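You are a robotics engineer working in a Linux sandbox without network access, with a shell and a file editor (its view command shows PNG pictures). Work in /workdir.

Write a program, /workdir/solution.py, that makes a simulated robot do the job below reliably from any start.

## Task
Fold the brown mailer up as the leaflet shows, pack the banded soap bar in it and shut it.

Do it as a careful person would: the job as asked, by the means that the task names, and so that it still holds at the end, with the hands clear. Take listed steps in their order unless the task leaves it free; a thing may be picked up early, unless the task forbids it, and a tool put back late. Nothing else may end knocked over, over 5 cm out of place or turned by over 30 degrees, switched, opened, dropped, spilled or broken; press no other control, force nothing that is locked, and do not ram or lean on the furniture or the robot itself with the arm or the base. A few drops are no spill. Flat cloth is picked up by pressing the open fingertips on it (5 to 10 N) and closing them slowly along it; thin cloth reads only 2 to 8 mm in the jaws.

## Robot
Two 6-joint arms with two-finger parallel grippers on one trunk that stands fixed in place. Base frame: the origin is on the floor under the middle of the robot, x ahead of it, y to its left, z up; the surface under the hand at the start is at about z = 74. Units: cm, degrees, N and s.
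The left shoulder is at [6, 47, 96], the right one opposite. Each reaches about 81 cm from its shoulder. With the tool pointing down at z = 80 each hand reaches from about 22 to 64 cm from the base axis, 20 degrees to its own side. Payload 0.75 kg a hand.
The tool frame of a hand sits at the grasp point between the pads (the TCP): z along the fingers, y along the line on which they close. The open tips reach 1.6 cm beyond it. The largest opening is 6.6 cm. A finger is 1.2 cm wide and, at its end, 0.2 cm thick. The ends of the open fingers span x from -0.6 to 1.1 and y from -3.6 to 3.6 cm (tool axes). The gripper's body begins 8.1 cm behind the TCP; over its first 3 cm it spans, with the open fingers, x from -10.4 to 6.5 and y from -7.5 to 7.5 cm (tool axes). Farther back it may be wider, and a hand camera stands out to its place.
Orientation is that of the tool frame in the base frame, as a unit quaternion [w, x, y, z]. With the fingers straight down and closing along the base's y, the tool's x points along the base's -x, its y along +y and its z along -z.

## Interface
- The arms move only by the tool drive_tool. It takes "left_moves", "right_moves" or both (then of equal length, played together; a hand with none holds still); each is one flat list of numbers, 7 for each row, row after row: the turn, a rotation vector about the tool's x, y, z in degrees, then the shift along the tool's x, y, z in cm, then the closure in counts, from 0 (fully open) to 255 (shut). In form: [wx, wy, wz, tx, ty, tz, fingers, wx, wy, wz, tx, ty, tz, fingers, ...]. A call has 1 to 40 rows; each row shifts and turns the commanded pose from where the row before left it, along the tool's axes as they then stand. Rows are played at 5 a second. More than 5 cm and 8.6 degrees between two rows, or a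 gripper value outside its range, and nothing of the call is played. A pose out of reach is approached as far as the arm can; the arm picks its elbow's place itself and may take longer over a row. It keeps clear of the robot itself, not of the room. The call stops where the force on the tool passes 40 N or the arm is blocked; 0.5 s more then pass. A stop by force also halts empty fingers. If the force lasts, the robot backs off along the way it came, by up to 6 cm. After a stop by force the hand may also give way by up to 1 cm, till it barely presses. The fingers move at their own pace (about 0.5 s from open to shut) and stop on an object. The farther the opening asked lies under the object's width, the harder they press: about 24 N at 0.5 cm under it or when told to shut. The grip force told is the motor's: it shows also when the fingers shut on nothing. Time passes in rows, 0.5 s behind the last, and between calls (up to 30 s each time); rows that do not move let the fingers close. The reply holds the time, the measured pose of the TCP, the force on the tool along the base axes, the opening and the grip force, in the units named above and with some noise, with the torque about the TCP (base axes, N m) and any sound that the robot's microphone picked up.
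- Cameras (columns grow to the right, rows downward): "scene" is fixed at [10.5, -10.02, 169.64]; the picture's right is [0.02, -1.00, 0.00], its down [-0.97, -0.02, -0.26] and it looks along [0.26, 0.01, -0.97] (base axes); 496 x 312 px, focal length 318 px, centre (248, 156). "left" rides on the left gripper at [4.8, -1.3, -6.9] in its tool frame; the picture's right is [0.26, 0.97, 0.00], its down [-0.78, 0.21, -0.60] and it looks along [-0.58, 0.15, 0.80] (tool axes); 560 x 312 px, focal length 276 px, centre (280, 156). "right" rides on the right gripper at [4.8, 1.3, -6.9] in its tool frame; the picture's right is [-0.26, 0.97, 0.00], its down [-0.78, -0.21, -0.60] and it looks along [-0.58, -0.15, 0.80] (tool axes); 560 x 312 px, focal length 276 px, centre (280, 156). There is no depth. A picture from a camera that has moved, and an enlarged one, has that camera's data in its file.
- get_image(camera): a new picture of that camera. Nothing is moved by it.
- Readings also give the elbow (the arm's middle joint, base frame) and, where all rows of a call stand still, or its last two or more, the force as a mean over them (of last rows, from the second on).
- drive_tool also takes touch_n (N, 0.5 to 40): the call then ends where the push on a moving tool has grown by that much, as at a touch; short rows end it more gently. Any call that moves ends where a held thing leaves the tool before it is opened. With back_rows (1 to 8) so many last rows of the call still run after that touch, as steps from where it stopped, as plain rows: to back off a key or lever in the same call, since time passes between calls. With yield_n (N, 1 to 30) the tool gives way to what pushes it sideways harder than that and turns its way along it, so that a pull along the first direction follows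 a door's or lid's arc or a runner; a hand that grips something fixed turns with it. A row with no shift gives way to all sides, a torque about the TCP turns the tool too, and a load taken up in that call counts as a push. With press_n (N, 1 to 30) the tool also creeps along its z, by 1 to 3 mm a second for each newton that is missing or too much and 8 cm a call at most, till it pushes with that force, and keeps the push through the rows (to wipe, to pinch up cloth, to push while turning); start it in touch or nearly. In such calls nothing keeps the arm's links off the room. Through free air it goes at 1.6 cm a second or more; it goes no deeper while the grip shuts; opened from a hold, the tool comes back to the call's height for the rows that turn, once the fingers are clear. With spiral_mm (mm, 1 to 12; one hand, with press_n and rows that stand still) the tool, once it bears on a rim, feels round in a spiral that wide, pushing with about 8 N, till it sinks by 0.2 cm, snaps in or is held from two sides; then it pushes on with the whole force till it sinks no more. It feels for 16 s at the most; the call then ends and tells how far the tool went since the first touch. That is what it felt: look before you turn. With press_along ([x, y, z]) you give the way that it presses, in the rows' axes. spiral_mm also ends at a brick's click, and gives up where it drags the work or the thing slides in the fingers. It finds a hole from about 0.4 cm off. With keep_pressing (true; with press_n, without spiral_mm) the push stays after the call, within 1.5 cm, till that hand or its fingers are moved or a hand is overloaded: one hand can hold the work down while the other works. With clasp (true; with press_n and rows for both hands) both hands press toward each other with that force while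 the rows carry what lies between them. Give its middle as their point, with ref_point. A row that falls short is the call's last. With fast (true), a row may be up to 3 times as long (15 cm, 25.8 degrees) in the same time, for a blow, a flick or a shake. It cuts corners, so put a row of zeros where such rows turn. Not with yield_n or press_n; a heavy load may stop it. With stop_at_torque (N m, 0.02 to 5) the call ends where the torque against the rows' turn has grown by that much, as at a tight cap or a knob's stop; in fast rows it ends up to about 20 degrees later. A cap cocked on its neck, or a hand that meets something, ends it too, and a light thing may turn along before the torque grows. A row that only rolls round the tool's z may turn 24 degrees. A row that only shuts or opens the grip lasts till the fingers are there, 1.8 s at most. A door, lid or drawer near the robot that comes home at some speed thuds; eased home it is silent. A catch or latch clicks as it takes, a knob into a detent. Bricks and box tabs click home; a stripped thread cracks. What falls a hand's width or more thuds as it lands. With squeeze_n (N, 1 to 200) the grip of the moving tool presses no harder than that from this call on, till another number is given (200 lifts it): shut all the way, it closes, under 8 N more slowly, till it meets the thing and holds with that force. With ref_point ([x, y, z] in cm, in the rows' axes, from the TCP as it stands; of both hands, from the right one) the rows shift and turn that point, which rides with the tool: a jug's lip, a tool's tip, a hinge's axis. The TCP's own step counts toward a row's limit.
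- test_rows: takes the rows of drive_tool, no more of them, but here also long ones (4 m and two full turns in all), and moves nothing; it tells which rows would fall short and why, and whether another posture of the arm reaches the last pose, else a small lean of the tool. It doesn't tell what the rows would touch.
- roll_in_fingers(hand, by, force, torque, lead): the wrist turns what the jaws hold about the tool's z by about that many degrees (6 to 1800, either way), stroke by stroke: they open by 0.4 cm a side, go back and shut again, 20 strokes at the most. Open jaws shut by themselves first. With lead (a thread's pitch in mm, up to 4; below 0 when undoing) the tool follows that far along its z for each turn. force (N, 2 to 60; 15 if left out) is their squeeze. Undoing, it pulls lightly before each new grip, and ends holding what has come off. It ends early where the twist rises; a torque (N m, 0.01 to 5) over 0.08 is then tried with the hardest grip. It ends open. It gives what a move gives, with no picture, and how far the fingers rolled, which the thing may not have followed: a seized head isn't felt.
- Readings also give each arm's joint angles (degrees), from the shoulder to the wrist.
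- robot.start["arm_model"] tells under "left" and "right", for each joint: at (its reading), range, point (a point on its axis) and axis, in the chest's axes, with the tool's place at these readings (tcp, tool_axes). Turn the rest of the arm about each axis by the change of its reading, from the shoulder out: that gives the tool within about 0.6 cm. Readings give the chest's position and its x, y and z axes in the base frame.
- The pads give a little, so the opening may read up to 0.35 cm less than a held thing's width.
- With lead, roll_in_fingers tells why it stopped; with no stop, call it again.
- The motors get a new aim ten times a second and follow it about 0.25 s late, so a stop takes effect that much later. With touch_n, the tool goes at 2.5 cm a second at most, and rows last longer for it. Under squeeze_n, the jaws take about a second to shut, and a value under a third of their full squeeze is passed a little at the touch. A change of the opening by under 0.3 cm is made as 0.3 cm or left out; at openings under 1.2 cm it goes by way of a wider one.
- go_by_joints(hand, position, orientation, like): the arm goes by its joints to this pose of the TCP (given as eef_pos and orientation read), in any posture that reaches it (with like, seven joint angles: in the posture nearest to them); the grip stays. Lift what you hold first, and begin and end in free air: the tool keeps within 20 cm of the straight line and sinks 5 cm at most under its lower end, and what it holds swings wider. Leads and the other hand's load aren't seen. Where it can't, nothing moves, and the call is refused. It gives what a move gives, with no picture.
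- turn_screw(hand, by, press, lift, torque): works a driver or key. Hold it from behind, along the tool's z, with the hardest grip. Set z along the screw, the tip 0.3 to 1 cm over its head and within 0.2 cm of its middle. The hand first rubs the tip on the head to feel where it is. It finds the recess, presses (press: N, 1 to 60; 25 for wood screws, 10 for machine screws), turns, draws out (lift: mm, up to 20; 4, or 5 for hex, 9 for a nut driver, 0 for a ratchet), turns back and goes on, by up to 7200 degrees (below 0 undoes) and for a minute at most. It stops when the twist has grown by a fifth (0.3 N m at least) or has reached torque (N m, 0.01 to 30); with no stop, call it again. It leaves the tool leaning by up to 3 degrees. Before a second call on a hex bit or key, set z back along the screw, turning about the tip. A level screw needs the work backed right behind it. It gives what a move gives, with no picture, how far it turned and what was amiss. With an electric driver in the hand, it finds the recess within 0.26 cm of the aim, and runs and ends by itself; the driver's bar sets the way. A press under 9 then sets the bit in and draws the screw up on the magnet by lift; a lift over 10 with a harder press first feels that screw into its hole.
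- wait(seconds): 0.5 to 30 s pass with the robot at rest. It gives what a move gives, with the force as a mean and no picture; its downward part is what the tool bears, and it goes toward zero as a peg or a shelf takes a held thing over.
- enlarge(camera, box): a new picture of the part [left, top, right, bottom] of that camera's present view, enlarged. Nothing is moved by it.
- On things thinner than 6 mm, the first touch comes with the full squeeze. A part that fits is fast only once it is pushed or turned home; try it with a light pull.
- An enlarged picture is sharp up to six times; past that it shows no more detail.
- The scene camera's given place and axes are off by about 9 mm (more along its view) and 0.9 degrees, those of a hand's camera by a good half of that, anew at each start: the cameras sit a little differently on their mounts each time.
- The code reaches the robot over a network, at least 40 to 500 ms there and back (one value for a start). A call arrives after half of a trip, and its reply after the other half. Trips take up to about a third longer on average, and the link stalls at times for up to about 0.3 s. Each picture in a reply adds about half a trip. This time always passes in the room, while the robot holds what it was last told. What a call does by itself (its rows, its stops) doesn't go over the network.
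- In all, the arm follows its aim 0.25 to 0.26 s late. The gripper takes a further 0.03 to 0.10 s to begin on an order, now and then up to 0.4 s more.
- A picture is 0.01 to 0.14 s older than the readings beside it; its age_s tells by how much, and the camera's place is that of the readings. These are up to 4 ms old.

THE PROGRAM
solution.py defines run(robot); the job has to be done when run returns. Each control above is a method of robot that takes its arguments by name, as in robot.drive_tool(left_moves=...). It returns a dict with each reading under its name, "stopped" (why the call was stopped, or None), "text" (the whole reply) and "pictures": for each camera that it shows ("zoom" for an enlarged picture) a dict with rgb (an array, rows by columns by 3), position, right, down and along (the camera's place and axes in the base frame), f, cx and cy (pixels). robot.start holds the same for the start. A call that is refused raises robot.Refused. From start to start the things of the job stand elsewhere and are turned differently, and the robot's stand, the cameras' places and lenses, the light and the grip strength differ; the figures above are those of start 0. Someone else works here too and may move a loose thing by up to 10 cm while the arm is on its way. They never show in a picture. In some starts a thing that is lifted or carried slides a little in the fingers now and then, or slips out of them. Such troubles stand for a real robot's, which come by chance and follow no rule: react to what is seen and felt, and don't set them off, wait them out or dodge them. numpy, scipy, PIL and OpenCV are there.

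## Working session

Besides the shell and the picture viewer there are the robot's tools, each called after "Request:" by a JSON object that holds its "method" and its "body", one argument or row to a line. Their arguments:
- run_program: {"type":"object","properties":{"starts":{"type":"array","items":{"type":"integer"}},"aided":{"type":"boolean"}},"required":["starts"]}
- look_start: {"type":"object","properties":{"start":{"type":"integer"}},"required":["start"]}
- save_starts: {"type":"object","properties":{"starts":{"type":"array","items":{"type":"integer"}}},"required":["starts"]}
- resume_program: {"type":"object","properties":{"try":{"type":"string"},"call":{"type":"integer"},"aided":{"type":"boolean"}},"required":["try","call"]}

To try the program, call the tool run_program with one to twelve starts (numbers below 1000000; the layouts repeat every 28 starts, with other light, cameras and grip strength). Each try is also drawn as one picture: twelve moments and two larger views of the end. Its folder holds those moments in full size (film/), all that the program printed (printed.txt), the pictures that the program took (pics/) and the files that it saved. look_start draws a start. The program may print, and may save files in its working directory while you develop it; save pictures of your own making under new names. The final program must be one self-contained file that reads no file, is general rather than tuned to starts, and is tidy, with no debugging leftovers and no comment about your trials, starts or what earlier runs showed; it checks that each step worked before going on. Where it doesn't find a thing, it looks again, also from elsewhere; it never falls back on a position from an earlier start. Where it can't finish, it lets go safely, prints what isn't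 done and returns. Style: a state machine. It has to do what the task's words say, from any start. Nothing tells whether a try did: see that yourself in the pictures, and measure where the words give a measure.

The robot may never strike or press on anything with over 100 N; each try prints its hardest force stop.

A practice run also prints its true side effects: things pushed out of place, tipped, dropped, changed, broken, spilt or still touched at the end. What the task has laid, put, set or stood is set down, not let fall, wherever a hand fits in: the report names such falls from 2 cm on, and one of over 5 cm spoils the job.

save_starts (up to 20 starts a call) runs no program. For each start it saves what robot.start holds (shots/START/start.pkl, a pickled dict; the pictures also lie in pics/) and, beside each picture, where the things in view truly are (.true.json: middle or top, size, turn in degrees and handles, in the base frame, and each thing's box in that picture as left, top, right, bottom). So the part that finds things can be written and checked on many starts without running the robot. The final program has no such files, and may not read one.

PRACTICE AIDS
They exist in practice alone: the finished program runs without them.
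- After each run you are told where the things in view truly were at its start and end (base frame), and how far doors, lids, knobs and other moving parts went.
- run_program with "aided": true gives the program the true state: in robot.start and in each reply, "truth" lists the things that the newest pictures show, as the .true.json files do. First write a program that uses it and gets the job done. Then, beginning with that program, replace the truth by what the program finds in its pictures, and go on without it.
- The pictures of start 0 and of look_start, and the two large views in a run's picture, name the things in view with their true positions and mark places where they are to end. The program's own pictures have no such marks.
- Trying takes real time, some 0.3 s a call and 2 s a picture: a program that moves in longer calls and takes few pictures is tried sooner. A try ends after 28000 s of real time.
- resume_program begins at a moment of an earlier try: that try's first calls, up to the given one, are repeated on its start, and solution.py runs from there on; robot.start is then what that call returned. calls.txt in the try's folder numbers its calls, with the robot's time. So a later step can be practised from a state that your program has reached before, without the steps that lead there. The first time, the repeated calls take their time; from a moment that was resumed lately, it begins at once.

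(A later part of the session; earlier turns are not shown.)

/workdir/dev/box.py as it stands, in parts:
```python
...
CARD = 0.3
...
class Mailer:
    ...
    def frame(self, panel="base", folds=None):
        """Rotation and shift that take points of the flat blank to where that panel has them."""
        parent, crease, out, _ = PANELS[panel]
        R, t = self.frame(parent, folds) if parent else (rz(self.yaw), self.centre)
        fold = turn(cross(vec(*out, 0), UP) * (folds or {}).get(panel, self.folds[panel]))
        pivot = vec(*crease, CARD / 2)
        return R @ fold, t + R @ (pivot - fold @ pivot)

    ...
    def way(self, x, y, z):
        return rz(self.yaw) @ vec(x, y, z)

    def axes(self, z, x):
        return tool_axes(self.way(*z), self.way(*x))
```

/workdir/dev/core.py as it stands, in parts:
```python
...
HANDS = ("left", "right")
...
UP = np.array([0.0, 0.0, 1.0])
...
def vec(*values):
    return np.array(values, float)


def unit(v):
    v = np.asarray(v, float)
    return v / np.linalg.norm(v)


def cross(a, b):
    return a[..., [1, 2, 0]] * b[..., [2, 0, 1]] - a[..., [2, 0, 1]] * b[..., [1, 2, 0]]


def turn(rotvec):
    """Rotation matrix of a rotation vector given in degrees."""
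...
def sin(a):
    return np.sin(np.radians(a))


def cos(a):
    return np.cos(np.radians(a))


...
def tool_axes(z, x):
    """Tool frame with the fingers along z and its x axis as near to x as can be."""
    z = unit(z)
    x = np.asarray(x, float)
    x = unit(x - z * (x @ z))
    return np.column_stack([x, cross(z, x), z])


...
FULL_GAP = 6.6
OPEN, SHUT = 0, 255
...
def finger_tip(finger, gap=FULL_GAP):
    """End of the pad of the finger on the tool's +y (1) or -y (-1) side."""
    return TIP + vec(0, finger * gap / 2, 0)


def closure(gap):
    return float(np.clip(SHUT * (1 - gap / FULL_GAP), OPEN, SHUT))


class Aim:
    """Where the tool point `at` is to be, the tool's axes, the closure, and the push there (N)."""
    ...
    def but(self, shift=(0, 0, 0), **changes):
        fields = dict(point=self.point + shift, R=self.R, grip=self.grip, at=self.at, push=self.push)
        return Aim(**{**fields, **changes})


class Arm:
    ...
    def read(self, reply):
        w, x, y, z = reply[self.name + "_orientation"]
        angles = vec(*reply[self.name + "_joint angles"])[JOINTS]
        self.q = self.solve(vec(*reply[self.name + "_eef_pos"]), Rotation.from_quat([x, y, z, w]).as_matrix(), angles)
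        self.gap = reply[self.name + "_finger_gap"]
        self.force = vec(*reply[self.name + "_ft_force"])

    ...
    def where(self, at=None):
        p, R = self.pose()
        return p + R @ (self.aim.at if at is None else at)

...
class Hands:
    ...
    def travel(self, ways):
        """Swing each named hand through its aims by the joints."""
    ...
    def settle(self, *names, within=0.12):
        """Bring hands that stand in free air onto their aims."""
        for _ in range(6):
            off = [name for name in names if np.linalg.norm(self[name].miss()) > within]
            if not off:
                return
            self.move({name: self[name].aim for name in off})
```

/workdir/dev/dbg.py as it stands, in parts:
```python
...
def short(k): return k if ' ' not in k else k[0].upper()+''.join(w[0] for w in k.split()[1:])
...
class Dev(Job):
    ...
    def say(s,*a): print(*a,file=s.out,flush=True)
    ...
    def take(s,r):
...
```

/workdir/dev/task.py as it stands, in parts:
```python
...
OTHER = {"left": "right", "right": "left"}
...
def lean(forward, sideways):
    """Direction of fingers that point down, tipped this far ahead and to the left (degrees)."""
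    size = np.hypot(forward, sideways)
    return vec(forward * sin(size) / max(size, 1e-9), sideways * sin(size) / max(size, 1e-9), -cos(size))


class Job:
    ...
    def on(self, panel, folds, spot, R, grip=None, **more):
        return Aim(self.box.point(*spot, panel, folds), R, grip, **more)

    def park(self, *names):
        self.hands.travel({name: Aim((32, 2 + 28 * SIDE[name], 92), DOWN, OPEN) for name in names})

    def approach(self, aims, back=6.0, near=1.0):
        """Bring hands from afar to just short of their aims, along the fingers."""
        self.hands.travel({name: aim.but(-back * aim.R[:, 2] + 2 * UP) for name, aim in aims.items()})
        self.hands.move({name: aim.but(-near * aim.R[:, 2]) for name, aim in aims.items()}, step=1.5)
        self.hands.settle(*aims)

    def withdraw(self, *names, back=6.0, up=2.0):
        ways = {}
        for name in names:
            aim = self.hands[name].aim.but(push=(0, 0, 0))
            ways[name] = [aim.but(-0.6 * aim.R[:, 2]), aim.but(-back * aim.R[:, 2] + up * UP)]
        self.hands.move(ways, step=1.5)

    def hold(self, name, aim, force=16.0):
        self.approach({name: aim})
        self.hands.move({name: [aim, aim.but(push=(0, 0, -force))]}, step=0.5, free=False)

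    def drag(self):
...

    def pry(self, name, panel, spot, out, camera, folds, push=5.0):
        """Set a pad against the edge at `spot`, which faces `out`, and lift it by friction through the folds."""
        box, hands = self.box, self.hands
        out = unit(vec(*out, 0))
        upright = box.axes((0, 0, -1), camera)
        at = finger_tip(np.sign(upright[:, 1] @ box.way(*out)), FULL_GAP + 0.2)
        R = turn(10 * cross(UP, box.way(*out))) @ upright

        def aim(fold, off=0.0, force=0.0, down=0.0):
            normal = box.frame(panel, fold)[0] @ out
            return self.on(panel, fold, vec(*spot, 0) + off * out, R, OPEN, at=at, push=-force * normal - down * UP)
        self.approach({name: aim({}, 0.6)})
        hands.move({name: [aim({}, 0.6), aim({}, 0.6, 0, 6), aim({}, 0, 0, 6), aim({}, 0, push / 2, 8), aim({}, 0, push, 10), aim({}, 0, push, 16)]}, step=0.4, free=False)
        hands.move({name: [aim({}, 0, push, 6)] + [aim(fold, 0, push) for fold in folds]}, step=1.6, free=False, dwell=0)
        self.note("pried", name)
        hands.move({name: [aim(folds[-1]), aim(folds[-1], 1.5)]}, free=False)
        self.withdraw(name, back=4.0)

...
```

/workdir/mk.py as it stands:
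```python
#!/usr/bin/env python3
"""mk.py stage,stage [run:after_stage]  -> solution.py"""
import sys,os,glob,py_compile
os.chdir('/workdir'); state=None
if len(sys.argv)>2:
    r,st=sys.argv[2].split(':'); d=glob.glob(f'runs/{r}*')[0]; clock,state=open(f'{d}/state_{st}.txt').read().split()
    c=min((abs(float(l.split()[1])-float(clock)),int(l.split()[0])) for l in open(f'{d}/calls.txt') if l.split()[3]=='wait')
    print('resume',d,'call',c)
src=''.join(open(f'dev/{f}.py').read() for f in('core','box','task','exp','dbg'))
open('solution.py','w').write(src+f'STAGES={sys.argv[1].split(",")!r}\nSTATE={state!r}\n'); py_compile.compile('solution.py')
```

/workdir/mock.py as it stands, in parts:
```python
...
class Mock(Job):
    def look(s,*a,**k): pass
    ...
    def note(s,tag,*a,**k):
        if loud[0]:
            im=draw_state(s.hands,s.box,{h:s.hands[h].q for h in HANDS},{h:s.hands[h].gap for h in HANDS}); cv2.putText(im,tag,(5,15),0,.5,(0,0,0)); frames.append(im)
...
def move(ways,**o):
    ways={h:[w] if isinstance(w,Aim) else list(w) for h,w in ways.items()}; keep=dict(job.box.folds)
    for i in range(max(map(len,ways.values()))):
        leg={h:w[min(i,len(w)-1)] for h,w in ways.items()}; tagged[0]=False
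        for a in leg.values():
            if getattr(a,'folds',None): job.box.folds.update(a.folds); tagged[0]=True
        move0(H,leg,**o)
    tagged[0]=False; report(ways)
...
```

```bash
cd /workdir; cat runs/036_start5/out.txt; tail -5 runs/036_start5/printed.txt
```

```text
P6 D6/None t10: out 0.16 z 1.47 F 0,4 | out -3.66 z 0.50 F -3,-4 | out -3.83 z 2.34 F 2,4 |  [34.2 -0.1] |  [34.2 -0.1]
P10 D6/None t10: out 0.38 z 1.61 F -0,3 | out 0.37 z 1.59 F 0,4 | out -0.03 z 2.42 F -0,2 |  [34.2 -0.1] |  [34.2 -0.1]
P10 D10/None t10: out 1.52 z 1.72 F 0,4 | out 1.50 z 1.68 F 0,4 | out 1.08 z 2.86 F -1,4 |  [34.2 -0.1] |  [34.2 -0.1]
P10 D6/None t0: out 0.87 z 0.28 F 1,1 | out -1.10 z -0.02 F 7,1 | out -2.17 z 0.45 F 6,-2 | front=4.4 [35.8 -0.5] | front=4.3 [35.8 -0.5]
P10 D6/16 t0: out 0.72 z 0.20 F 1,4 | out -0.69 z -0.03 F 10,11 | out -2.47 z 0.29 F 5,-3 | front=3.2 [36.1 -0.5] | front=3.2 [36.1 -0.5]
P14 D8/None t0: out 0.61 z 0.23 F 1,4 | out -2.80 z -0.00 F 8,8 | out -3.70 z 0.26 F 7,-1 | front=2.1 [36.9 -0.6] | front=2.0 [36.9 -0.6]
    self._play(commands, **options)
    ~~~~~~~~~~^^^^^^^^^^^^^^^^^^^^^
  File "solution.py", line 289, in _play
    raise Trouble(f"a move was stopped: {self.reply['stopped']}")
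<run_path>.Trouble: a move was stopped: stopped in row 3 (left hand): the force on the tool passed its limit at 40 N (the readings are from after the stop); the commanded pose is now the measured one
```

```bash
cd /workdir; python3 - <<'E'
s=open('dev/task.py').read()
i=s.index('    def pry(self')
s=s[:i]+'''    def pad(self, out, along, tilt=0.0):
        """Axes of an open hand whose outer pad faces an edge that looks `out`, and the end of that pad.

        The hand leans along the edge by `along`, and by `tilt` so that the inner finger rides higher."""
        out = self.box.way(*out, 0)
        edge = cross(UP, out)
        R = turn(tilt * edge) @ tool_axes(-UP * cos(along) + edge * sin(along), -edge * np.sign(along))
        return R, int(np.sign(R[:, 1] @ out))

    def pry(self, name, panel, spot, out, along, folds, push=8.0, tilt=4.0):
        """Set a pad against the edge at `spot`, which faces `out`, and lift it by friction through the folds."""
        box, hands = self.box, self.hands
        out = unit(out)
        R, finger = self.pad(out, along, tilt)
        at, holder = finger_tip(finger) + vec(0.6, 0, 0), hands[OTHER[name]].aim

        def aims(fold, off=0.0, force=0.0, down=0.0):
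            normal = box.frame(panel, fold)[0] @ vec(*out, 0)
            return (self.on(panel, fold, vec(*(spot + off * out), 0), R, OPEN, at=at, push=-force * normal - down * UP),
                    holder.but(push=holder.push + 0.5 * force * normal * vec(1, 1, 0)))

        def both(*way, **options):
            hands.move(dict(zip((name, OTHER[name]), zip(*way))), free=False, **options)
        self.approach({name: aims({}, 0.5)[0]})
        both(aims({}, 0.5), aims({}, 0.5, 0, 7), aims({}, 0, 0, 7), aims({}, 0, push / 2, 7), aims({}, 0, push, 7), step=0.4)
        self.note("set", name, cam=False)
        both(aims({}, 0, push, 3), *[aims(fold, 0, push) for fold in folds], step=1.0)
        self.note("pried", name, cam=False)
        both(aims(folds[-1], 0, push / 2), aims(folds[-1]), aims(folds[-1], 1.0))

    def s_drag(self):
        self.drag()
        self.park(*HANDS)
        self.look()

    def s_front(self):
        box, hands = self.box, self.hands
        self.hold("right", Aim(box.point(3.0, 2.5, CARD), box.axes(lean(0, 42), (1, 0, 0)), SHUT), 22)
        self.pry("left", "front", (-10.6, 3.0), (-1, 0), 30, [{"front": a} for a in (3, 10, 20, 30, 40)])
        R, finger = self.pad((-1, 0), 30)

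        def aim(angle, off=0.0, force=0.0):
            gap = float(np.interp(angle, (20, 90), (FULL_GAP, 2.5)))
            fold = {"front": angle}
            if angle < 90:
                point = box.point(-10.6, 3.0, 0, "front", fold) - 1.0 * UP
            else:
                point = box.point(-9.6, 3.0, 0, "front", fold)
            normal = box.frame("front", {"front": max(angle, 90)})[0][:, 2]
            result = Aim(point - off * box.way(1, 0, 0), R, closure(gap), at=finger_tip(finger, gap) + vec(0.6, 0, 0), push=force * normal)
            result.folds = fold
            return result
        hands.move({"left": [aim(40, 2.5).but(1.5 * UP), aim(17, 1.0)]}, step=1.5)
        self.note("again", "left", cam=False)
        hands.move({"left": [aim(17), aim(25, 0, 3)] + [aim(a, 0, 3) for a in (40, 55, 70, 85, 100)]}, step=1.0, free=False)
        self.note("100", "left", cam=False)
        hands.move({"left": [aim(a, 0, 3) for a in (112, 125, 138)]}, step=1.0, free=False)
        self.note("138", "left", cam=False)
        hands.move({"left": [aim(a) for a in (125, 100, 80)] + [aim(70, 0.5), aim(70, 0.5).but(4 * UP)]}, step=1.5, free=False)
        self.withdraw("left")
        self.note("off", cam=False)
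'''
open('dev/task.py','w').write(s)
open('dev/exp.py','w').write('')
E
./mock.py drag,front front
```

```text
front
  approach:29<hold:41 r q6=43..171 
  approach:30<hold:41 r q6=169..171 
  hold:42<s_front:93 r q6=169..169 
  approach:30<pry:79 l q5=7..12 
  both:78<pry:80 lr q5=7..36 q6=-56..169 
  both:78<pry:82 lr q5=7..36 q6=-56..169 l.finger+1/r.rail=0.6
  both:78<pry:84 lr q5=13..36 q6=-43..169 l.finger+1/r.rail=0.6
  s_front:108 l q5=11..14 
  s_front:110 l q5=12..20 l.finger-1/front=0.2 l.finger+1/r.rail=0.5
  s_front:112 l  l.finger+1/r.rail=0.7 l.finger+1/r.finger-1=0.7
  s_front:114 l  l.finger-1/front=0.2 l.finger+1/r.rail=0.5 l.finger+1/r.finger-1=1.0
rows 169
```

```bash
cd /workdir; cp dev/task.py /tmp/task0.py; for cfg in "12 3.0 2.5 (-1,0,0) 42" "12 4.0 1.0 (0,-1,0) 44" "12 4.0 1.0 (-1,0,0) 44" "45 3.5 2.5 (0,-1,0) 44" "45 4.0 2.5 (-1,0,0) 44" ; do set -- $cfg; echo "== $cfg"; sed -e "s/(-1, 0), 30/(-1, 0), $1/" -e "s/box.point(3.0, 2.5, CARD), box.axes(lean(0, 42), (1, 0, 0))/box.point($2, $3, CARD), box.axes(lean(0, $5), $4)/" /tmp/task0.py > dev/task.py; ./mock.py drag,front front | cut -c1-150; done; cp /tmp/task0.py dev/task.py
```

```text
== 12 3.0 2.5 (-1,0,0) 42
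front
  both:78<pry:80 lr  l.finger+1/r.cam=0.7
  both:78<pry:82 lr  l.finger+1/r.cam=0.8 l.rail/r.rail=0.8
  both:78<pry:84 lr  l.rail/r.rail=0.8
  s_front:108 l  l.finger+1/r.cam=0.8
  s_front:110 l  l.finger-1/front=0.2 l.rail/r.rail=0.2 l.finger+1/r.rail=0.3 l.finger+1/r.cam=0.8
  s_front:112 l  l.finger+1/r.rail=0.0 l.dummy/r.rail=0.0 l.dummy/r.motor=0.3 l.motor/r.rail=0.5 l.rail/r.rail=0.6 l.finger+1/r.finger+1=0.7
  s_front:114 l  l.finger+1/r.rail=0.0 l.finger-1/front=0.2 l.dummy/r.rail=0.3 l.dummy/r.motor=0.5 l.rail/r.rail=0.8 l.finger+1/r.finger+1=1.0 l.motor
rows 149
== 12 4.0 1.0 (0,-1,0) 44
front
  both:78<pry:82 lr  l.rail/r.dummy=1.0
  both:78<pry:84 lr  l.rail/r.dummy=1.0
  s_front:110 l  l.rail/r.dummy=0.0 l.finger-1/front=0.2 l.finger+1/r.dummy=1.0
  s_front:112 l  l.rail/r.dummy=0.0 l.motor/r.dummy=0.0 l.finger+1/r.dummy=0.2 l.dummy/r.dummy=0.4 l.dummy/r.motor=0.5
  s_front:114 l  l.rail/r.dummy=0.0 l.motor/r.dummy=0.0 l.finger-1/front=0.2 l.finger+1/r.dummy=0.3 l.dummy/r.motor=0.8 l.dummy/r.dummy=0.9
rows 158
== 12 4.0 1.0 (-1,0,0) 44
front
  s_front:110 l  l.finger-1/front=0.2 l.finger+1/r.rail=1.1
  s_front:112 l  l.finger+1/r.rail=0.2 l.dummy/r.rail=0.4
  s_front:114 l  l.finger-1/front=0.2 l.finger+1/r.rail=0.3
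rows 149
== 45 3.5 2.5 (0,-1,0) 44
front
  approach:30<pry:79 l q6=-169..-162 
  both:78<pry:80 lr q6=-170..-102 
  both:78<pry:82 lr q6=-169..-102 
  s_front:108 l  l.cam/left front ear=1.0
  s_front:110 l  l.finger-1/front=0.2 l.cam/left front ear=1.0
  s_front:112 l  l.dummy/r.dummy=0.9 l.finger+1/r.finger+1=1.2
  s_front:114 l  l.finger-1/front=0.2
rows 175
== 45 4.0 2.5 (-1,0,0) 44
front
  approach:30<pry:79 l q6=-169..-162 
  both:78<pry:80 lr q6=-170..-12 
  both:78<pry:82 lr q6=-169..-12 
  s_front:108 l  l.cam/left front ear=1.0
  s_front:110 l  l.finger-1/front=0.2 l.cam/left front ear=1.0
  s_front:114 l  l.finger-1/front=0.2
rows 166
```

```bash
cd /workdir; sed -e "s/(-1, 0), 30/(-1, 0), 12/" -e "s/box.point(3.0, 2.5, CARD), box.axes(lean(0, 42), (1, 0, 0))/box.point(3.5, 1.5, CARD), box.axes(lean(0, 42), (-1,0,0))/" -e "s/box.point(-10.6, 3.0, 0/box.point(-10.6, 6.0, 0/" -e "s/box.point(-9.6, 3.0, 0/box.point(-9.6, 6.0, 0/" /tmp/task0.py > dev/task.py; ./mock.py drag,front front | cut -c1-150; ./mk.py front 032:drag
```

```text
front
  s_front:110 l  l.finger-1/front=0.2
  s_front:112 l  l.dummy/r.rail=0.6
  s_front:114 l  l.finger-1/front=0.2
rows 150
resume runs/032_start5 call (0.0, 27)
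```

Request:
{"method": "resume_program", "body": {
  "try": "runs/032_start5",
  "call": 27,
  "aided": true
}}

```text
start 5: the program ran to its end; ended at 96 s after 27 calls; force stops 0; side effects: order box is still touched; picture: runs/037_start5/film.png
truly, at the start (base frame, cm): brown mailer middle [32.4, -4.2, 74.1], turned -85.0 degrees; banded soap bar middle [46.8, -27.5, 75.5], turned 14.0 degrees; brown mailer inside top [32.8, -4.1, 74.3], turned -85.0 degrees; brown mailer left outer wall middle [31.4, 7.4, 74.1], turned to -0.0 degrees (shut 90.0, open 0.0); brown mailer left wall top middle [31.1, 10.5, 74.1], turned to -0.0 degrees (shut 90.0, open 0.0); brown mailer left back ear middle [39.2, 7.2, 74.1], turned to 0.0 degrees (shut 90.0, open 0.0); brown mailer left inner wall middle [30.8, 13.5, 74.1], turned to -0.0 degrees (shut 90.0, open 0.0); brown mailer left front ear middle [23.7, 5.9, 74.1], turned to -0.0 degrees (shut 90.0, open 0.0); guest soap middle [44.8, -37.0, 76.7], turned -93.0 degrees; brown mailer back wall middle [40.3, -3.5, 74.1], turned to -0.0 degrees (shut 90.0, open 0.0); guest soap middle [38.8, -37.0, 76.7], turned -88.0 degrees; brown mailer left lid wing middle [47.2, 6.8, 74.1], turned to 0.0 degrees (shut 90.0, open 0.0); brown mailer front wall middle [24.5, -4.8, 74.1], turned to 0.0 degrees (shut 90.0, open 0.0); guest soap middle [32.8, -37.0, 76.7], turned -92.0 degrees; brown mailer lid middle [48.0, -2.8, 74.1], turned to -0.0 degrees (shut 90.0, open 0.0); brown mailer right inner wall middle [33.9, -21.8, 74.1], turned to -0.0 degrees (shut 90.0, open 0.0)
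truly, at the end (base frame, cm): brown mailer middle [34.3, 0.0, 74.1], turned -78.0 degrees; banded soap bar middle [46.8, -27.5, 75.5], turned 14.0 degrees; brown mailer inside top [34.7, 0.0, 74.3], turned -78.0 degrees; brown mailer back wall middle [42.0, 1.6, 74.2], turned to 0.1 degrees (shut 90.0, open 0.0); brown mailer left back ear middle [39.7, 12.0, 74.2], turned to 0.0 degrees (shut 90.0, open 0.0); brown mailer front wall middle [26.6, -1.6, 74.2], turned to 0.0 degrees (shut 90.0, open 0.0); brown mailer lid middle [49.6, 3.1, 74.2], turned to -0.0 degrees (shut 90.0, open 0.0); brown mailer left outer wall middle [31.9, 11.3, 74.2], turned to 0.0 degrees (shut 90.0, open 0.0); brown mailer right outer wall middle [36.6, -11.4, 74.2], turned to 0.0 degrees (shut 90.0, open 0.0); brown mailer left wall top middle [31.3, 14.3, 74.2], turned to -0.0 degrees (shut 90.0, open 0.0); brown mailer left lid wing middle [47.7, 12.6, 74.2], turned to 0.0 degrees (shut 90.0, open 0.0); brown mailer right wall top middle [37.3, -14.4, 74.2], turned to 0.0 degrees (shut 90.0, open 0.0); brown mailer right lid wing middle [51.6, -6.3, 74.2], turned to 0.0 degrees (shut 90.0, open 0.0); brown mailer left front ear middle [24.5, 8.9, 74.2], turned to 0.0 degrees (shut 90.0, open 0.0); brown mailer right front ear middle [28.9, -12.1, 74.2], turned to 0.0 degrees (shut 90.0, open 0.0); brown mailer left inner wall middle [30.7, 17.3, 74.2], turned to -0.0 degrees (shut 90.0, open 0.0)
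truly, parts that move: brown mailer left outer wall turns from 90 (shut) to 0 (open) degrees: -0 at the start, -0 to -0 on the way, 0 at the end; brown mailer left wall top turns from 90 (shut) to 0 (open) degrees: -0 at the start, -0 to -0 on the way, -0 at the end; brown mailer left back ear turns from 90 (shut) to 0 (open) degrees: 0 at the start, 0 to 0 on the way, 0 at the end; brown mailer left inner wall turns from 90 (shut) to 0 (open) degrees: -0 at the start, -0 to -0 on the way, -0 at the end; brown mailer left front ear turns from 90 (shut) to 0 (open) degrees: -0 at the start, -0 to -0 on the way, 0 at the end; brown mailer back wall turns from 90 (shut) to 0 (open) degrees: -0 at the start, -0 to 0.1 on the way, 0.1 at the end; brown mailer left lid wing turns from 90 (shut) to 0 (open) degrees: 0 at the start, 0 to 0 on the way, 0 at the end; brown mailer front wall turns from 90 (shut) to 0 (open) degrees: 0 at the start, 0 to 0 on the way, 0 at the end
```

```bash
cd /workdir; cat runs/037_start5/out.txt
```

```text
   set l miss [ 0.15  0.17 -0.06] F [-9. -4.  6.] gap 6.61
[4] set M [34.3  0. ] 12.0 (0, 74.1) 
   pried l miss [ 3.07  1.78 -0.68] F [ 3. -4. -1.] gap 6.58
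[5] pried M [34.3  0. ] 12.0 (0, 74.1) 
   again l miss [-0.32 -0.31  0.56] F [-3.  7.  6.] gap 6.61
[6] again M [34.3  0. ] 12.0 (0, 74.1) 
   100 l miss [ 1.01  0.88 -0.1 ] F [-4.  5. -4.] gap 2.49
[7] 100 M [34.3  0. ] 12.0 (0, 74.1) 
   138 l miss [ 0.51  0.67 -0.2 ] F [-3.  4. -2.] gap 2.49
[8] 138 M [34.3  0. ] 12.0 (0, 74.1) 
[9] off M [34.3  0. ] 12.0 (0, 74.1) 
```

```bash
cd /workdir; cat > dev/exp.py <<'E'
def trial(s,name,panel,spot,out,crease,P=8,D=7,tilt=0,along=0.01,lift=7,step=1.0,D2=None,mid=0):
    box,H=s.box,s.hands; out=unit(out); o3=vec(*out,0)
    R,f=s.pad(out,along,tilt); at=finger_tip(f)+vec(.6*(along>1),0,0); holder=H[OTHER[name]].aim
    def aim(a,off=0.,force=0.,down=0.):
        fold={crease:a}; n=box.frame(panel,fold)[0]@o3
        return s.on(panel,fold,vec(*spot,0)+off*o3,R,OPEN,at=at,push=-force*n-down*UP),holder.but(push=holder.push+.5*force*n*vec(1,1,0))
    def both(*way,**o): H.move(dict(zip((name,OTHER[name]),zip(*way))),free=False,**o)
    def rel():
        p=H[name].where(at)-box.point(*spot,0); return f"{p@box.way(*o3):.2f},{p[2]:.2f} F{H[name].force@box.way(*o3):.0f},{H[name].force[2]:.0f}"
    def ang(keep=True):
        r=s.robot.get_image(camera='scene'); k=(box.centre.copy(),box.yaw); f=s.take(r); c=box.centre[:2].copy()
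        if keep: box.centre,box.yaw=k
        box.folds.update(dict.fromkeys(box.folds,0.))
        return ' '.join(f'{short(k)}={v:.1f}' for k,v in f.items() if abs(v)>.3)+f' {c}'
    H.move({name:[aim(0,.5)[0].but(1.5*UP),aim(0,.5)[0].but(.5*UP)]},step=1); H.settle(name)
    both(aim(0,.5),aim(0,.5,0,D),step=.4); a=rel()
    both(aim(0,0,0,D),aim(0,0,P/2,D),aim(0,0,P,D),*([aim(0,0,P,D2)] if D2 else []),step=.4); b=rel()
    both(aim(0,0,P,mid),aim(lift/2,0,P),aim(lift,0,P),step=step); c=rel(); d=ang()
    both(aim(lift,0,P/2),aim(lift),aim(lift,1.5))
    s.say(f'P{P} D{D}/{D2} t{tilt} l{along:.0f} st{step}:',a,'|',b,'|',c,'|',d,'|',ang(False))
def s_t1(s):
    b=s.box
    s.hold("right", Aim(b.point(3.5, 1.5, CARD), b.axes(lean(0, 42), (-1, 0, 0)), SHUT), 22)
    s.hands.travel({'left':Aim(b.point(-11.2,3,6),b.axes((0,0,-1),(0,1,0)),OPEN,at=finger_tip(-1))})
    for k in (dict(),dict(tilt=4),dict(along=12),dict(along=12,tilt=4),dict(step=.1),dict(tilt=4,step=.1),dict(D=12),dict(D2=16),dict(P=5),dict(P=11),dict(tilt=2,D2=16,step=.1)):
        trial(s,'left','front',(-10.6,3.0),(-1,0),'front',**k)
Job.s_t1=s_t1
E
./mk.py t1 032:drag
```

```text
resume runs/032_start5 call (0.0, 27)
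```

Request:
{"method": "resume_program", "body": {
  "try": "runs/032_start5",
  "call": 27,
  "aided": true
}}

```text
start 5: the program ran to its end; ended at 228 s after 119 calls; force stops 0; side effects: order box is still touched; picture: runs/038_start5/film.png
truly, at the start (base frame, cm): brown mailer middle [32.4, -4.2, 74.1], turned -85.0 degrees; banded soap bar middle [46.8, -27.5, 75.5], turned 14.0 degrees; brown mailer inside top [32.8, -4.1, 74.3], turned -85.0 degrees; brown mailer left outer wall middle [31.4, 7.4, 74.1], turned to -0.0 degrees (shut 90.0, open 0.0); brown mailer left wall top middle [31.1, 10.5, 74.1], turned to -0.0 degrees (shut 90.0, open 0.0); brown mailer left back ear middle [39.2, 7.2, 74.1], turned to 0.0 degrees (shut 90.0, open 0.0); brown mailer left inner wall middle [30.8, 13.5, 74.1], turned to -0.0 degrees (shut 90.0, open 0.0); brown mailer left front ear middle [23.7, 5.9, 74.1], turned to -0.0 degrees (shut 90.0, open 0.0); guest soap middle [44.8, -37.0, 76.7], turned -93.0 degrees; brown mailer back wall middle [40.3, -3.5, 74.1], turned to -0.0 degrees (shut 90.0, open 0.0); guest soap middle [38.8, -37.0, 76.7], turned -88.0 degrees; brown mailer left lid wing middle [47.2, 6.8, 74.1], turned to 0.0 degrees (shut 90.0, open 0.0); brown mailer front wall middle [24.5, -4.8, 74.1], turned to 0.0 degrees (shut 90.0, open 0.0); guest soap middle [32.8, -37.0, 76.7], turned -92.0 degrees; brown mailer lid middle [48.0, -2.8, 74.1], turned to -0.0 degrees (shut 90.0, open 0.0); brown mailer right inner wall middle [33.9, -21.8, 74.1], turned to -0.0 degrees (shut 90.0, open 0.0)
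truly, at the end (base frame, cm): brown mailer middle [36.4, 0.2, 74.1], turned -89.0 degrees; banded soap bar middle [46.8, -27.5, 75.5], turned 14.0 degrees; brown mailer inside top [36.8, 0.2, 74.3], turned -89.0 degrees; brown mailer front wall middle [28.6, 0.0, 74.2], turned to 1.2 degrees (shut 90.0, open 0.0); brown mailer back wall middle [44.3, 0.4, 74.2], turned to 0.0 degrees (shut 90.0, open 0.0); brown mailer left outer wall middle [36.2, 11.8, 74.2], turned to 0.1 degrees (shut 90.0, open 0.0); brown mailer right outer wall middle [36.7, -11.4, 74.2], turned to 0.2 degrees (shut 90.0, open 0.0); brown mailer left back ear middle [43.9, 11.1, 74.2], turned to 0.1 degrees (shut 90.0, open 0.0); brown mailer lid middle [52.1, 0.5, 74.2], turned to -0.0 degrees (shut 90.0, open 0.0); brown mailer right front ear middle [28.9, -10.7, 74.2], turned to 0.0 degrees (shut 90.0, open 0.0); brown mailer left wall top middle [36.1, 14.9, 74.2], turned to -0.0 degrees (shut 90.0, open 0.0); brown mailer right wall top middle [36.8, -14.5, 74.2], turned to 0.0 degrees (shut 90.0, open 0.0); brown mailer left lid wing middle [51.9, 10.2, 74.2], turned to 0.0 degrees (shut 90.0, open 0.0); brown mailer right lid wing middle [52.3, -9.1, 74.2], turned to 0.0 degrees (shut 90.0, open 0.0); brown mailer left inner wall middle [36.0, 17.9, 74.2], turned to -0.0 degrees (shut 90.0, open 0.0); brown mailer right inner wall middle [36.8, -17.5, 74.2], turned to 0.0 degrees (shut 90.0, open 0.0)
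truly, parts that move: brown mailer left outer wall turns from 90 (shut) to 0 (open) degrees: -0 at the start, -0 to 0.2 on the way, 0.1 at the end; brown mailer left wall top turns from 90 (shut) to 0 (open) degrees: -0 at the start, -0 to -0 on the way, -0 at the end; brown mailer left back ear turns from 90 (shut) to 0 (open) degrees: 0 at the start, 0 to 0.1 on the way, 0.1 at the end; brown mailer left inner wall turns from 90 (shut) to 0 (open) degrees: -0 at the start, -0 to -0 on the way, -0 at the end; brown mailer left front ear turns from 90 (shut) to 0 (open) degrees: -0 at the start, -0 to -0 on the way, 0 at the end; brown mailer back wall turns from 90 (shut) to 0 (open) degrees: -0 at the start, -0 to -0 on the way, 0 at the end; brown mailer left lid wing turns from 90 (shut) to 0 (open) degrees: 0 at the start, 0 to 0 on the way, 0 at the end; brown mailer front wall turns from 90 (shut) to 0 (open) degrees: 0 at the start, 0 to 5 on the way, 1.2 at the end
```

```bash
cd /workdir; cat runs/038_start5/out.txt
```

```text
P8 D7/None t0 l0 st1.0: 0.36,0.23 F2,4 | -0.28,-0.03 F9,5 | -0.69,0.06 F10,-4 | front=1.0 [34.7  0.1] | front=1.3 [34.7  0.1]
P8 D7/None t4 l0 st1.0: 0.46,-0.07 F0,0 | -0.06,-0.01 F12,3 | -0.66,0.16 F9,-4 | front=3.5 [35.2  0.1] | front=0.8 [35.2  0.1]
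P8 D7/None t0 l12 st1.0: 0.48,0.16 F1,8 | -0.06,-0.00 F8,5 | -0.26,0.27 F7,-3 | front=2.7 [35.4  0.1] | front=1.1 [35.4  0.1]
P8 D7/None t4 l12 st1.0: 0.37,-0.07 F-4,-1 | -0.06,-0.04 F11,6 | -0.05,0.29 F6,-5 | front=5.0 [35.4  0.1] | front=0.7 [35.4  0.1]
P8 D7/None t0 l0 st0.1: 0.49,0.23 F5,5 | -0.06,0.01 F13,5 | -0.24,0.36 F8,-4 | front=3.8 [35.6  0.2] | front=0.9 [35.6  0.2]
P8 D7/None t4 l0 st0.1: 0.41,-0.03 F-4,4 | -0.02,-0.01 F12,4 | -0.04,0.27 F9,-5 | front=4.0 [35.6  0.2] | front=0.8 [35.6  0.2]
P8 D12/None t0 l0 st1.0: 0.36,0.20 F-0,8 | -0.04,0.00 F11,10 | -0.07,0.21 F7,-3 | front=2.6 [35.6  0.2] | front=1.0 [35.6  0.2]
P8 D7/16 t0 l0 st1.0: 0.53,0.22 F-3,5 | -0.09,-0.02 F15,14 | -0.10,0.31 F12,-4 | front=3.9 [35.6  0.2] | front=0.8 [35.6  0.2]
P5 D7/None t0 l0 st1.0: 0.49,0.24 F5,10 | -0.11,0.04 F7,7 | -0.10,0.25 F5,-4 | front=2.8 [35.7  0.2] | front=1.1 [35.7  0.2]
P11 D7/None t0 l0 st1.0: 0.44,0.23 F4,6 | -0.23,-0.01 F20,8 | -0.93,0.03 F15,-2 | front=0.5 [36.4  0.2] | front=1.3 [36.4  0.2]
P8 D7/16 t2 l0 st0.1: 0.55,0.04 F-2,5 | -0.04,-0.02 F14,14 | -0.08,0.14 F10,-4 | front=2.9 [36.4  0.2] | front=1.2 [36.4  0.2]
```

```bash
cd /workdir; python3 - <<'E'
s=open('dev/exp.py').read()
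a=s.index("    both(aim(0,0,P,mid)"); b=s.index("def s_t1")
s=s[:a]+'''    s.say(f'P{P} D{D}/{D2} t{tilt} l{along:.0f} st{step}:',a,'|',b)
    both(aim(0,0,P,mid))
    for L in lift:
        both(aim(L,0,P),step=step); d=ang(); s.say('   ',L,rel(),d)
        if L>8 and 'front' not in d: break
    both(aim(L,0,P/2),aim(L),aim(L,1.5))
    s.say('   end',ang(False))
def s_t1(s):
    b=s.box
    s.hold("right", Aim(b.point(3.5, 1.5, CARD), b.axes(lean(0, 42), (-1, 0, 0)), SHUT), 26)
    s.hands.travel({'left':Aim(b.point(-11.2,3,6),b.axes((0,0,-1),(0,1,0)),OPEN,at=finger_tip(-1))})
    for k in (dict(along=12,tilt=4,P=5),dict(along=12,tilt=4),dict(tilt=4,D2=16)):
        trial(s,'left','front',(-10.6,2.3),(-1,0),'front',lift=(4,7,10,13,17,22,28),**k)
Job.s_t1=s_t1
'''
s=s.replace("+.5*force*n","+.9*force*n")
open('dev/exp.py','w').write(s)
E
./mk.py t1 032:drag
```

```text
resume runs/032_start5 call (0.0, 27)
```

Request:
{"method": "resume_program", "body": {
  "try": "runs/032_start5",
  "call": 27,
  "aided": true
}}

```text
start 5: the program ran to its end; ended at 134 s after 68 calls; force stops 0; side effects: order box is still touched; picture: runs/039_start5/film.png
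truly, at the start (base frame, cm): brown mailer middle [32.4, -4.2, 74.1], turned -85.0 degrees; banded soap bar middle [46.8, -27.5, 75.5], turned 14.0 degrees; brown mailer inside top [32.8, -4.1, 74.3], turned -85.0 degrees; brown mailer left outer wall middle [31.4, 7.4, 74.1], turned to -0.0 degrees (shut 90.0, open 0.0); brown mailer left wall top middle [31.1, 10.5, 74.1], turned to -0.0 degrees (shut 90.0, open 0.0); brown mailer left back ear middle [39.2, 7.2, 74.1], turned to 0.0 degrees (shut 90.0, open 0.0); brown mailer left inner wall middle [30.8, 13.5, 74.1], turned to -0.0 degrees (shut 90.0, open 0.0); brown mailer left front ear middle [23.7, 5.9, 74.1], turned to -0.0 degrees (shut 90.0, open 0.0); guest soap middle [44.8, -37.0, 76.7], turned -93.0 degrees; brown mailer back wall middle [40.3, -3.5, 74.1], turned to -0.0 degrees (shut 90.0, open 0.0); guest soap middle [38.8, -37.0, 76.7], turned -88.0 degrees; brown mailer left lid wing middle [47.2, 6.8, 74.1], turned to 0.0 degrees (shut 90.0, open 0.0); brown mailer front wall middle [24.5, -4.8, 74.1], turned to 0.0 degrees (shut 90.0, open 0.0); guest soap middle [32.8, -37.0, 76.7], turned -92.0 degrees; brown mailer lid middle [48.0, -2.8, 74.1], turned to -0.0 degrees (shut 90.0, open 0.0); brown mailer right inner wall middle [33.9, -21.8, 74.1], turned to -0.0 degrees (shut 90.0, open 0.0)
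truly, at the end (base frame, cm): brown mailer middle [34.2, -0.1, 74.1], turned -80.0 degrees; banded soap bar middle [46.8, -27.5, 75.5], turned 14.0 degrees; brown mailer inside top [34.6, 0.0, 74.3], turned -80.0 degrees; brown mailer back wall middle [42.0, 1.3, 74.2], turned to 0.0 degrees (shut 90.0, open 0.0); brown mailer front wall middle [26.4, -1.5, 74.3], turned to 4.0 degrees (shut 90.0, open 0.0); brown mailer left back ear middle [40.0, 11.8, 74.2], turned to 0.1 degrees (shut 90.0, open 0.0); brown mailer lid middle [49.6, 2.6, 74.2], turned to -0.0 degrees (shut 90.0, open 0.0); brown mailer left outer wall middle [32.2, 11.3, 74.2], turned to 0.1 degrees (shut 90.0, open 0.0); brown mailer right outer wall middle [36.2, -11.5, 74.2], turned to 0.1 degrees (shut 90.0, open 0.0); brown mailer right front ear middle [28.4, -12.0, 74.3], turned to 0.0 degrees (shut 90.0, open 0.0); brown mailer left wall top middle [31.6, 14.4, 74.2], turned to 0.0 degrees (shut 90.0, open 0.0); brown mailer left lid wing middle [48.0, 12.1, 74.2], turned to 0.0 degrees (shut 90.0, open 0.0); brown mailer right wall top middle [36.7, -14.6, 74.2], turned to -0.0 degrees (shut 90.0, open 0.0); brown mailer right lid wing middle [51.3, -6.9, 74.2], turned to 0.0 degrees (shut 90.0, open 0.0); brown mailer left inner wall middle [31.1, 17.3, 74.2], turned to 0.0 degrees (shut 90.0, open 0.0); brown mailer right inner wall middle [37.2, -17.5, 74.2], turned to -0.0 degrees (shut 90.0, open 0.0)
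truly, parts that move: brown mailer left outer wall turns from 90 (shut) to 0 (open) degrees: -0 at the start, -0 to 0.1 on the way, 0.1 at the end; brown mailer left wall top turns from 90 (shut) to 0 (open) degrees: -0 at the start, -0 to -0 on the way, 0 at the end; brown mailer left back ear turns from 90 (shut) to 0 (open) degrees: 0 at the start, 0 to 0.1 on the way, 0.1 at the end; brown mailer left inner wall turns from 90 (shut) to 0 (open) degrees: -0 at the start, -0 to -0 on the way, 0 at the end; brown mailer left front ear turns from 90 (shut) to 0 (open) degrees: -0 at the start, -0 to -0 on the way, 0 at the end; brown mailer back wall turns from 90 (shut) to 0 (open) degrees: -0 at the start, -0 to -0 on the way, 0 at the end; brown mailer left lid wing turns from 90 (shut) to 0 (open) degrees: 0 at the start, 0 to 0 on the way, 0 at the end; brown mailer front wall turns from 90 (shut) to 0 (open) degrees: 0 at the start, 0 to 19.1 on the way, 4 at the end
```

```bash
cd /workdir; cat runs/039_start5/out.txt
```

```text
P5 D7/None t4 l12 st1.0: 0.53,-0.10 F1,4 | 0.18,-0.08 F4,0
    4 -0.16,-0.02 F7,-5 front=0.7 [34.3  0.1]
    7 -0.13,0.12 F4,-5 front=2.4 [34.3  0.1]
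    10 -0.15,0.42 F5,-5 front=5.3 [34.3  0. ]
    13 -0.17,0.68 F5,-5 front=7.8 [34.2  0. ]
    17 -2.83,1.17 F1,-2  [34.2  0. ]
   end  [34.2 -0.1]
P8 D7/None t4 l12 st1.0: 0.46,-0.13 F-0,1 | 0.01,-0.07 F10,4
    4 0.03,0.04 F10,-4 front=1.4 [34.1 -0.2]
    7 0.02,0.18 F9,-4 front=3.0 [34.1 -0.2]
    10 0.00,0.55 F12,-4 front=6.6 [34.1 -0.2]
    13 -0.03,0.84 F11,-3 front=9.7 [34.1 -0.2]
    17 -0.07,1.03 F9,-5 front=11.5 [34.1 -0.2]
    22 -4.40,1.71 F2,-2  [34.1 -0.2]
   end  [34.1 -0.2]
P8 D7/16 t4 l0 st1.0: 0.35,-0.05 F3,4 | -0.05,-0.01 F12,13
    4 -0.04,0.02 F9,-5 front=0.4 [34.1 -0.2]
    7 -0.04,0.33 F11,-3 front=3.8 [34.1 -0.2]
    10 -0.07,0.48 F10,-4 front=5.4 [34.1 -0.2]
    13 -0.07,0.66 F12,-4 front=7.3 [34.1 -0.2]
    17 -0.13,0.99 F12,-5 front=10.5 [34.1 -0.2]
    22 -0.32,1.41 F11,-4 front=14.9 [34.2 -0.1]
    28 -0.44,1.82 F10,-5 front=19.1 [34.2 -0.1]
   end front=4.0 [34.2 -0.1]
```

```bash
cd /workdir; python3 - <<'E'
s=open('dev/task.py').read()
i=s.index('    def pad(self')
s=s[:i]+'''    def pad(self, out, along=0.0, tilt=4.0, camera=1):
        """Axes of an open hand whose outer pad faces an edge that looks `out`, and which finger that is.

        The hand leans along the edge by `along`, and by `tilt` so that the inner finger rides higher."""
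        out = self.box.way(*out, 0)
        edge = cross(out, UP) * camera
        R = turn(tilt * cross(UP, out)) @ tool_axes(-UP * cos(along) - edge * sin(along), edge)
        return R, int(np.sign(R[:, 1] @ out))

    def together(self, name, way, step=1.0):
        """Move a hand that works on the mailer, while the hand that holds it down pushes back."""
        holder = self.hands[OTHER[name]].aim
        braced = [holder.but(push=holder.push * UP - 0.85 * aim.push * (1, 1, 0)) for aim in way]
        self.hands.move({name: way, OTHER[name]: braced}, step=step, free=False)

    def pry(self, name, panel, spot, out, folds, push=8.0, lift=3.0, camera=1):
        """Seat a pad on the table against the edge at `spot`, which faces `out`, and lift it through the folds."""
        box, hands = self.box, self.hands
        R, finger = self.pad(unit(out), camera=camera)
        out = vec(*unit(out), 0)

        def aim(fold, off=0.0, force=0.0, up=0.0):
            axes = box.frame(panel, {**flat, **fold})[0]
            return self.on(panel, {**flat, **fold}, vec(*spot, 0) + off * out, R, OPEN, at=finger_tip(finger),
                           push=-force * axes @ out + up * axes[:, 2])
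        flat = dict.fromkeys(folds[0], 0.0)
        if np.linalg.norm(hands[name].where() - aim({}).point) > 6:
            self.approach({name: aim({}, 0.5)})
        else:
            hands.move({name: aim({}, 0.5).but(0.8 * UP)}, step=1.0)
            hands.settle(name)
        self.together(name, [aim({}, 0.5), aim({}, 0.5, 0, -7), aim({}, 0, 0, -7), aim({}, 0, push / 2, -7),
                             aim({}, 0, push, -7), aim({}, 0, push, -16)], step=0.4)
        self.together(name, [aim({}, 0, push)] + [aim(fold, 0, push, lift) for fold in folds], step=0.6)
        self.note("pried", name, cam=False)
        self.together(name, [aim(folds[-1], 0, push / 2), aim(folds[-1]), aim(folds[-1], 1.5)])

    def s_drag(self):
        self.drag()
        self.park(*HANDS)
        self.look()

    def s_front(self):
        box, hands = self.box, self.hands
        self.hold("right", Aim(box.point(3.8, 1.5, CARD), box.axes(lean(0, 42), (-1, 0, 0)), SHUT), 26)
        for top in (20, 50):
            self.pry("left", "front", (-10.6, 2.3), (-1, 0), [{"front": a} for a in np.linspace(2, top, 6)])
            self.note("free", cam=False)

        def aim(angle, off=0.0, force=0.0):
            R, finger = self.pad((-1, 0), np.interp(angle, (40, 110), (5, 22)))
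            gap = float(np.interp(angle, (20, 90), (FULL_GAP, 2.5)))
            fold = {"front": angle}
            point = box.point(-10.6, 4.0, 0, "front", fold) - 1.1 * UP if angle < 90 else box.point(-9.5, 4.0, 0, "front", fold)
            push = force * box.frame("front", {"front": max(angle + 15, 75)})[0][:, 2]
            result = Aim(point - off * box.way(1, 0, 0), R, closure(gap), at=finger_tip(finger, gap), push=push)
            result.folds = fold
            return result
        hands.move({"left": [aim(20, 1.5).but(2 * UP), aim(20, 1.0)]}, step=1.5)
        self.together("left", [aim(20), aim(28, 0, 3)] + [aim(a, 0, 5) for a in (40, 55, 70, 85, 100)])
        self.note("100", "left", cam=False)
        self.together("left", [aim(a, 0, 5) for a in (112, 125, 137)])
        self.note("138", "left", cam=False)
        self.together("left", [aim(a) for a in (125, 100, 80)] + [aim(70, 0.5), aim(70, 0.5).but(4 * UP)], step=1.5)
        self.withdraw("left")
        self.note("off", cam=False)
'''
open('dev/task.py','w').write(s)
open('dev/exp.py','w').write('')
E
./mock.py drag,front front | cut -c1-170; ./mk.py front 032:drag
```

```text
front
  approach:30<pry:83 l  l.finger+1/r.cam=0.3
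  together:69<pry:87 lr  l.finger+1/r.cam=0.2
  together:69<pry:89 lr  l.finger+1/r.cam=0.1
  together:69<pry:91 lr  l.finger+1/r.cam=0.7
  pry:85<s_front:102 l  l.finger+1/r.cam=0.2
  together:69<pry:87 lr  l.finger+1/r.cam=0.2
  together:69<pry:89 lr  l.finger+1/r.cam=0.2 l.rail/r.rail=0.4
  together:69<pry:91 lr  l.rail/r.rail=0.4
rows 179
resume runs/032_start5 call (0.0, 27)
```

```bash
cd /workdir; sed -i 's/box.point(3.8, 1.5, CARD), box.axes(lean(0, 42), (-1, 0, 0))/box.point(3.5, 1.8, CARD), box.axes(lean(-15, 40), (-1, 0, 0))/' dev/task.py; ./mock.py drag,front front | cut -c1-170; ./mk.py front 032:drag
```

```text
front
  together:69<pry:89 lr  l.finger+1/r.cam=1.0
  together:69<pry:91 lr  l.finger+1/r.cam=1.0
  together:69<pry:89 lr  l.finger+1/r.cam=1.0
rows 179
resume runs/032_start5 call (0.0, 27)
```

Request:
{"method": "resume_program", "body": {
  "try": "runs/032_start5",
  "call": 27,
  "aided": true
}}

```text
start 5: the program crashed; ended at 88 s after 19 calls; force stops 1, the hardest at 40 N; side effects: order box is still touched; picture: runs/040_start5/film.png
truly, at the start (base frame, cm): brown mailer middle [32.4, -4.2, 74.1], turned -85.0 degrees; banded soap bar middle [46.8, -27.5, 75.5], turned 14.0 degrees; brown mailer inside top [32.8, -4.1, 74.3], turned -85.0 degrees; brown mailer left outer wall middle [31.4, 7.4, 74.1], turned to -0.0 degrees (shut 90.0, open 0.0); brown mailer left wall top middle [31.1, 10.5, 74.1], turned to -0.0 degrees (shut 90.0, open 0.0); brown mailer left back ear middle [39.2, 7.2, 74.1], turned to 0.0 degrees (shut 90.0, open 0.0); brown mailer left inner wall middle [30.8, 13.5, 74.1], turned to -0.0 degrees (shut 90.0, open 0.0); brown mailer left front ear middle [23.7, 5.9,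 74.1], turned to -0.0 degrees (shut 90.0, open 0.0); guest soap middle [44.8, -37.0, 76.7], turned -93.0 degrees; brown mailer back wall middle [40.3, -3.5, 74.1], turned to -0.0 degrees (shut 90.0, open 0.0); guest soap middle [38.8, -37.0, 76.7], turned -88.0 degrees; brown mailer left lid wing middle [47.2, 6.8, 74.1], turned to 0.0 degrees (shut 90.0, open 0.0); brown mailer front wall middle [24.5, -4.8, 74.1], turned to 0.0 degrees (shut 90.0, open 0.0); guest soap middle [32.8, -37.0, 76.7], turned -92.0 degrees; brown mailer lid middle [48.0, -2.8, 74.1], turned to -0.0 degrees (shut 90.0, open 0.0); brown mailer right inner wall middle [33.9, -21.8, 74.1], turned to -0.0 degrees (shut 90.0, open 0.0)
truly, at the end (base frame, cm): brown mailer middle [34.3, -0.1, 74.1], turned -78.0 degrees; banded soap bar middle [46.8, -27.5, 75.5], turned 14.0 degrees; brown mailer inside top [34.7, 0.0, 74.3], turned -78.0 degrees; brown mailer back wall middle [42.1, 1.5, 74.2], turned to 0.0 degrees (shut 90.0, open 0.0); brown mailer front wall middle [26.6, -1.6, 74.2], turned to 0.4 degrees (shut 90.0, open 0.0); brown mailer left back ear middle [39.8, 12.0, 74.2], turned to 0.1 degrees (shut 90.0, open 0.0); brown mailer lid middle [49.6, 3.1, 74.2], turned to -0.0 degrees (shut 90.0, open 0.0); brown mailer left outer wall middle [32.0, 11.3, 74.2], turned to 0.4 degrees (shut 90.0, open 0.0); brown mailer right back ear middle [44.1, -9.0, 74.2], turned to 0.0 degrees (shut 90.0, open 0.0); brown mailer right outer wall middle [36.6, -11.4, 74.2], turned to 0.4 degrees (shut 90.0, open 0.0); brown mailer right front ear middle [28.9, -12.1, 74.2], turned to -0.0 degrees (shut 90.0, open 0.0); brown mailer left lid wing middle [47.7, 12.6, 74.2], turned to 0.0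 degrees (shut 90.0, open 0.0); brown mailer left wall top middle [31.4, 14.3, 74.2], turned to -0.1 degrees (shut 90.0, open 0.0); brown mailer right lid wing middle [51.6, -6.4, 74.2], turned to 0.0 degrees (shut 90.0, open 0.0); brown mailer right wall top middle [37.3, -14.5, 74.2], turned to -0.1 degrees (shut 90.0, open 0.0); brown mailer left inner wall middle [30.8, 17.3, 74.2], turned to -0.1 degrees (shut 90.0, open 0.0)
truly, parts that move: brown mailer left outer wall turns from 90 (shut) to 0 (open) degrees: -0 at the start, -0 to 0.4 on the way, 0.4 at the end; brown mailer left wall top turns from 90 (shut) to 0 (open) degrees: -0 at the start, -0.1 to -0 on the way, -0.1 at the end; brown mailer left back ear turns from 90 (shut) to 0 (open) degrees: 0 at the start, 0 to 0.1 on the way, 0.1 at the end; brown mailer left inner wall turns from 90 (shut) to 0 (open) degrees: -0 at the start, -0.1 to -0 on the way, -0.1 at the end; brown mailer left front ear turns from 90 (shut) to 0 (open) degrees: -0 at the start, -0 to -0 on the way, 0 at the end; brown mailer back wall turns from 90 (shut) to 0 (open) degrees: -0 at the start, -0 to 1.7 on the way, 0 at the end; brown mailer left lid wing turns from 90 (shut) to 0 (open) degrees: 0 at the start, 0 to 0 on the way, 0 at the end; brown mailer front wall turns from 90 (shut) to 0 (open) degrees: 0 at the start, 0 to 10.1 on the way, 0.4 at the end
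Traceback (most recent call last):
  File "solution.py", line 593, in run
    getattr(job,'s_'+name)(); job.save(name)
    ~~~~~~~~~~~~~~~~~~~~~~^^
  File "solution.py", line 515, in s_front
    self.pry("left", "front", (-10.6, 2.3), (-1, 0), [{"front": a} for a in np.linspace(2, top, 6)])
    ~~~~~~~~^^^^^^^^^^^^^^^^^^^^^^^^^^^^^^^^^^^^^^^^^^^^^^^^^^^^^^^^^^^^^^^^^^^^^^^^^^^^^^^^^^^^^^^^
  File "solution.py", line 502, in pry
    self.together(name, [aim({}, 0, push)] + [aim(fold, 0, push, lift) for fold in folds], step=0.6)
    ~~~~~~~~~~~~~^^^^^^^^^^^^^^^^^^^^^^^^^^^^^^^^^^^^^^^^^^^^^^^^^^^^^^^^^^^^^^^^^^^^^^^^^^^^^^^^^^^
  File "solution.py", line 482, in together
    self.hands.move({name: way, OTHER[name]: braced}, step=step, free=False)
    ~~~~~~~~~~~~~~~^^^^^^^^^^^^^^^^^^^^^^^^^^^^^^^^^^^^^^^^^^^^^^^^^^^^^^^^^
  File "solution.py", line 321, in move
    self._follow(*self._trace(ways, step), free, dwell, **options)
    ~~~~~~~~~~~~^^^^^^^^^^^^^^^^^^^^^^^^^^^^^^^^^^^^^^^^^^^^^^^^^^
  File "solution.py", line 309, in _follow
    self._play(commands, **options)
    ~~~~~~~~~~^^^^^^^^^^^^^^^^^^^^^
  File "solution.py", line 289, in _play
    raise Trouble(f"a move was stopped: {self.reply['stopped']}")
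<run_path>.Trouble: a move was stopped: stopped in row 11 (right hand): the force on the tool passed its limit at 40 N (the readings are from after the stop); the commanded pose is now the measured one
```

```bash
cd /workdir; cat runs/040_start5/out.txt
```

```text
   pried l miss [-0.13  0.1  -0.47] F [-10. -11.  -3.] gap 6.61
[4] pried M [34.3  0. ] 12.0 (2, 74.3) back=2 front=10
[5] free M [34.3  0. ] 12.0 (0, 74.1) 
```

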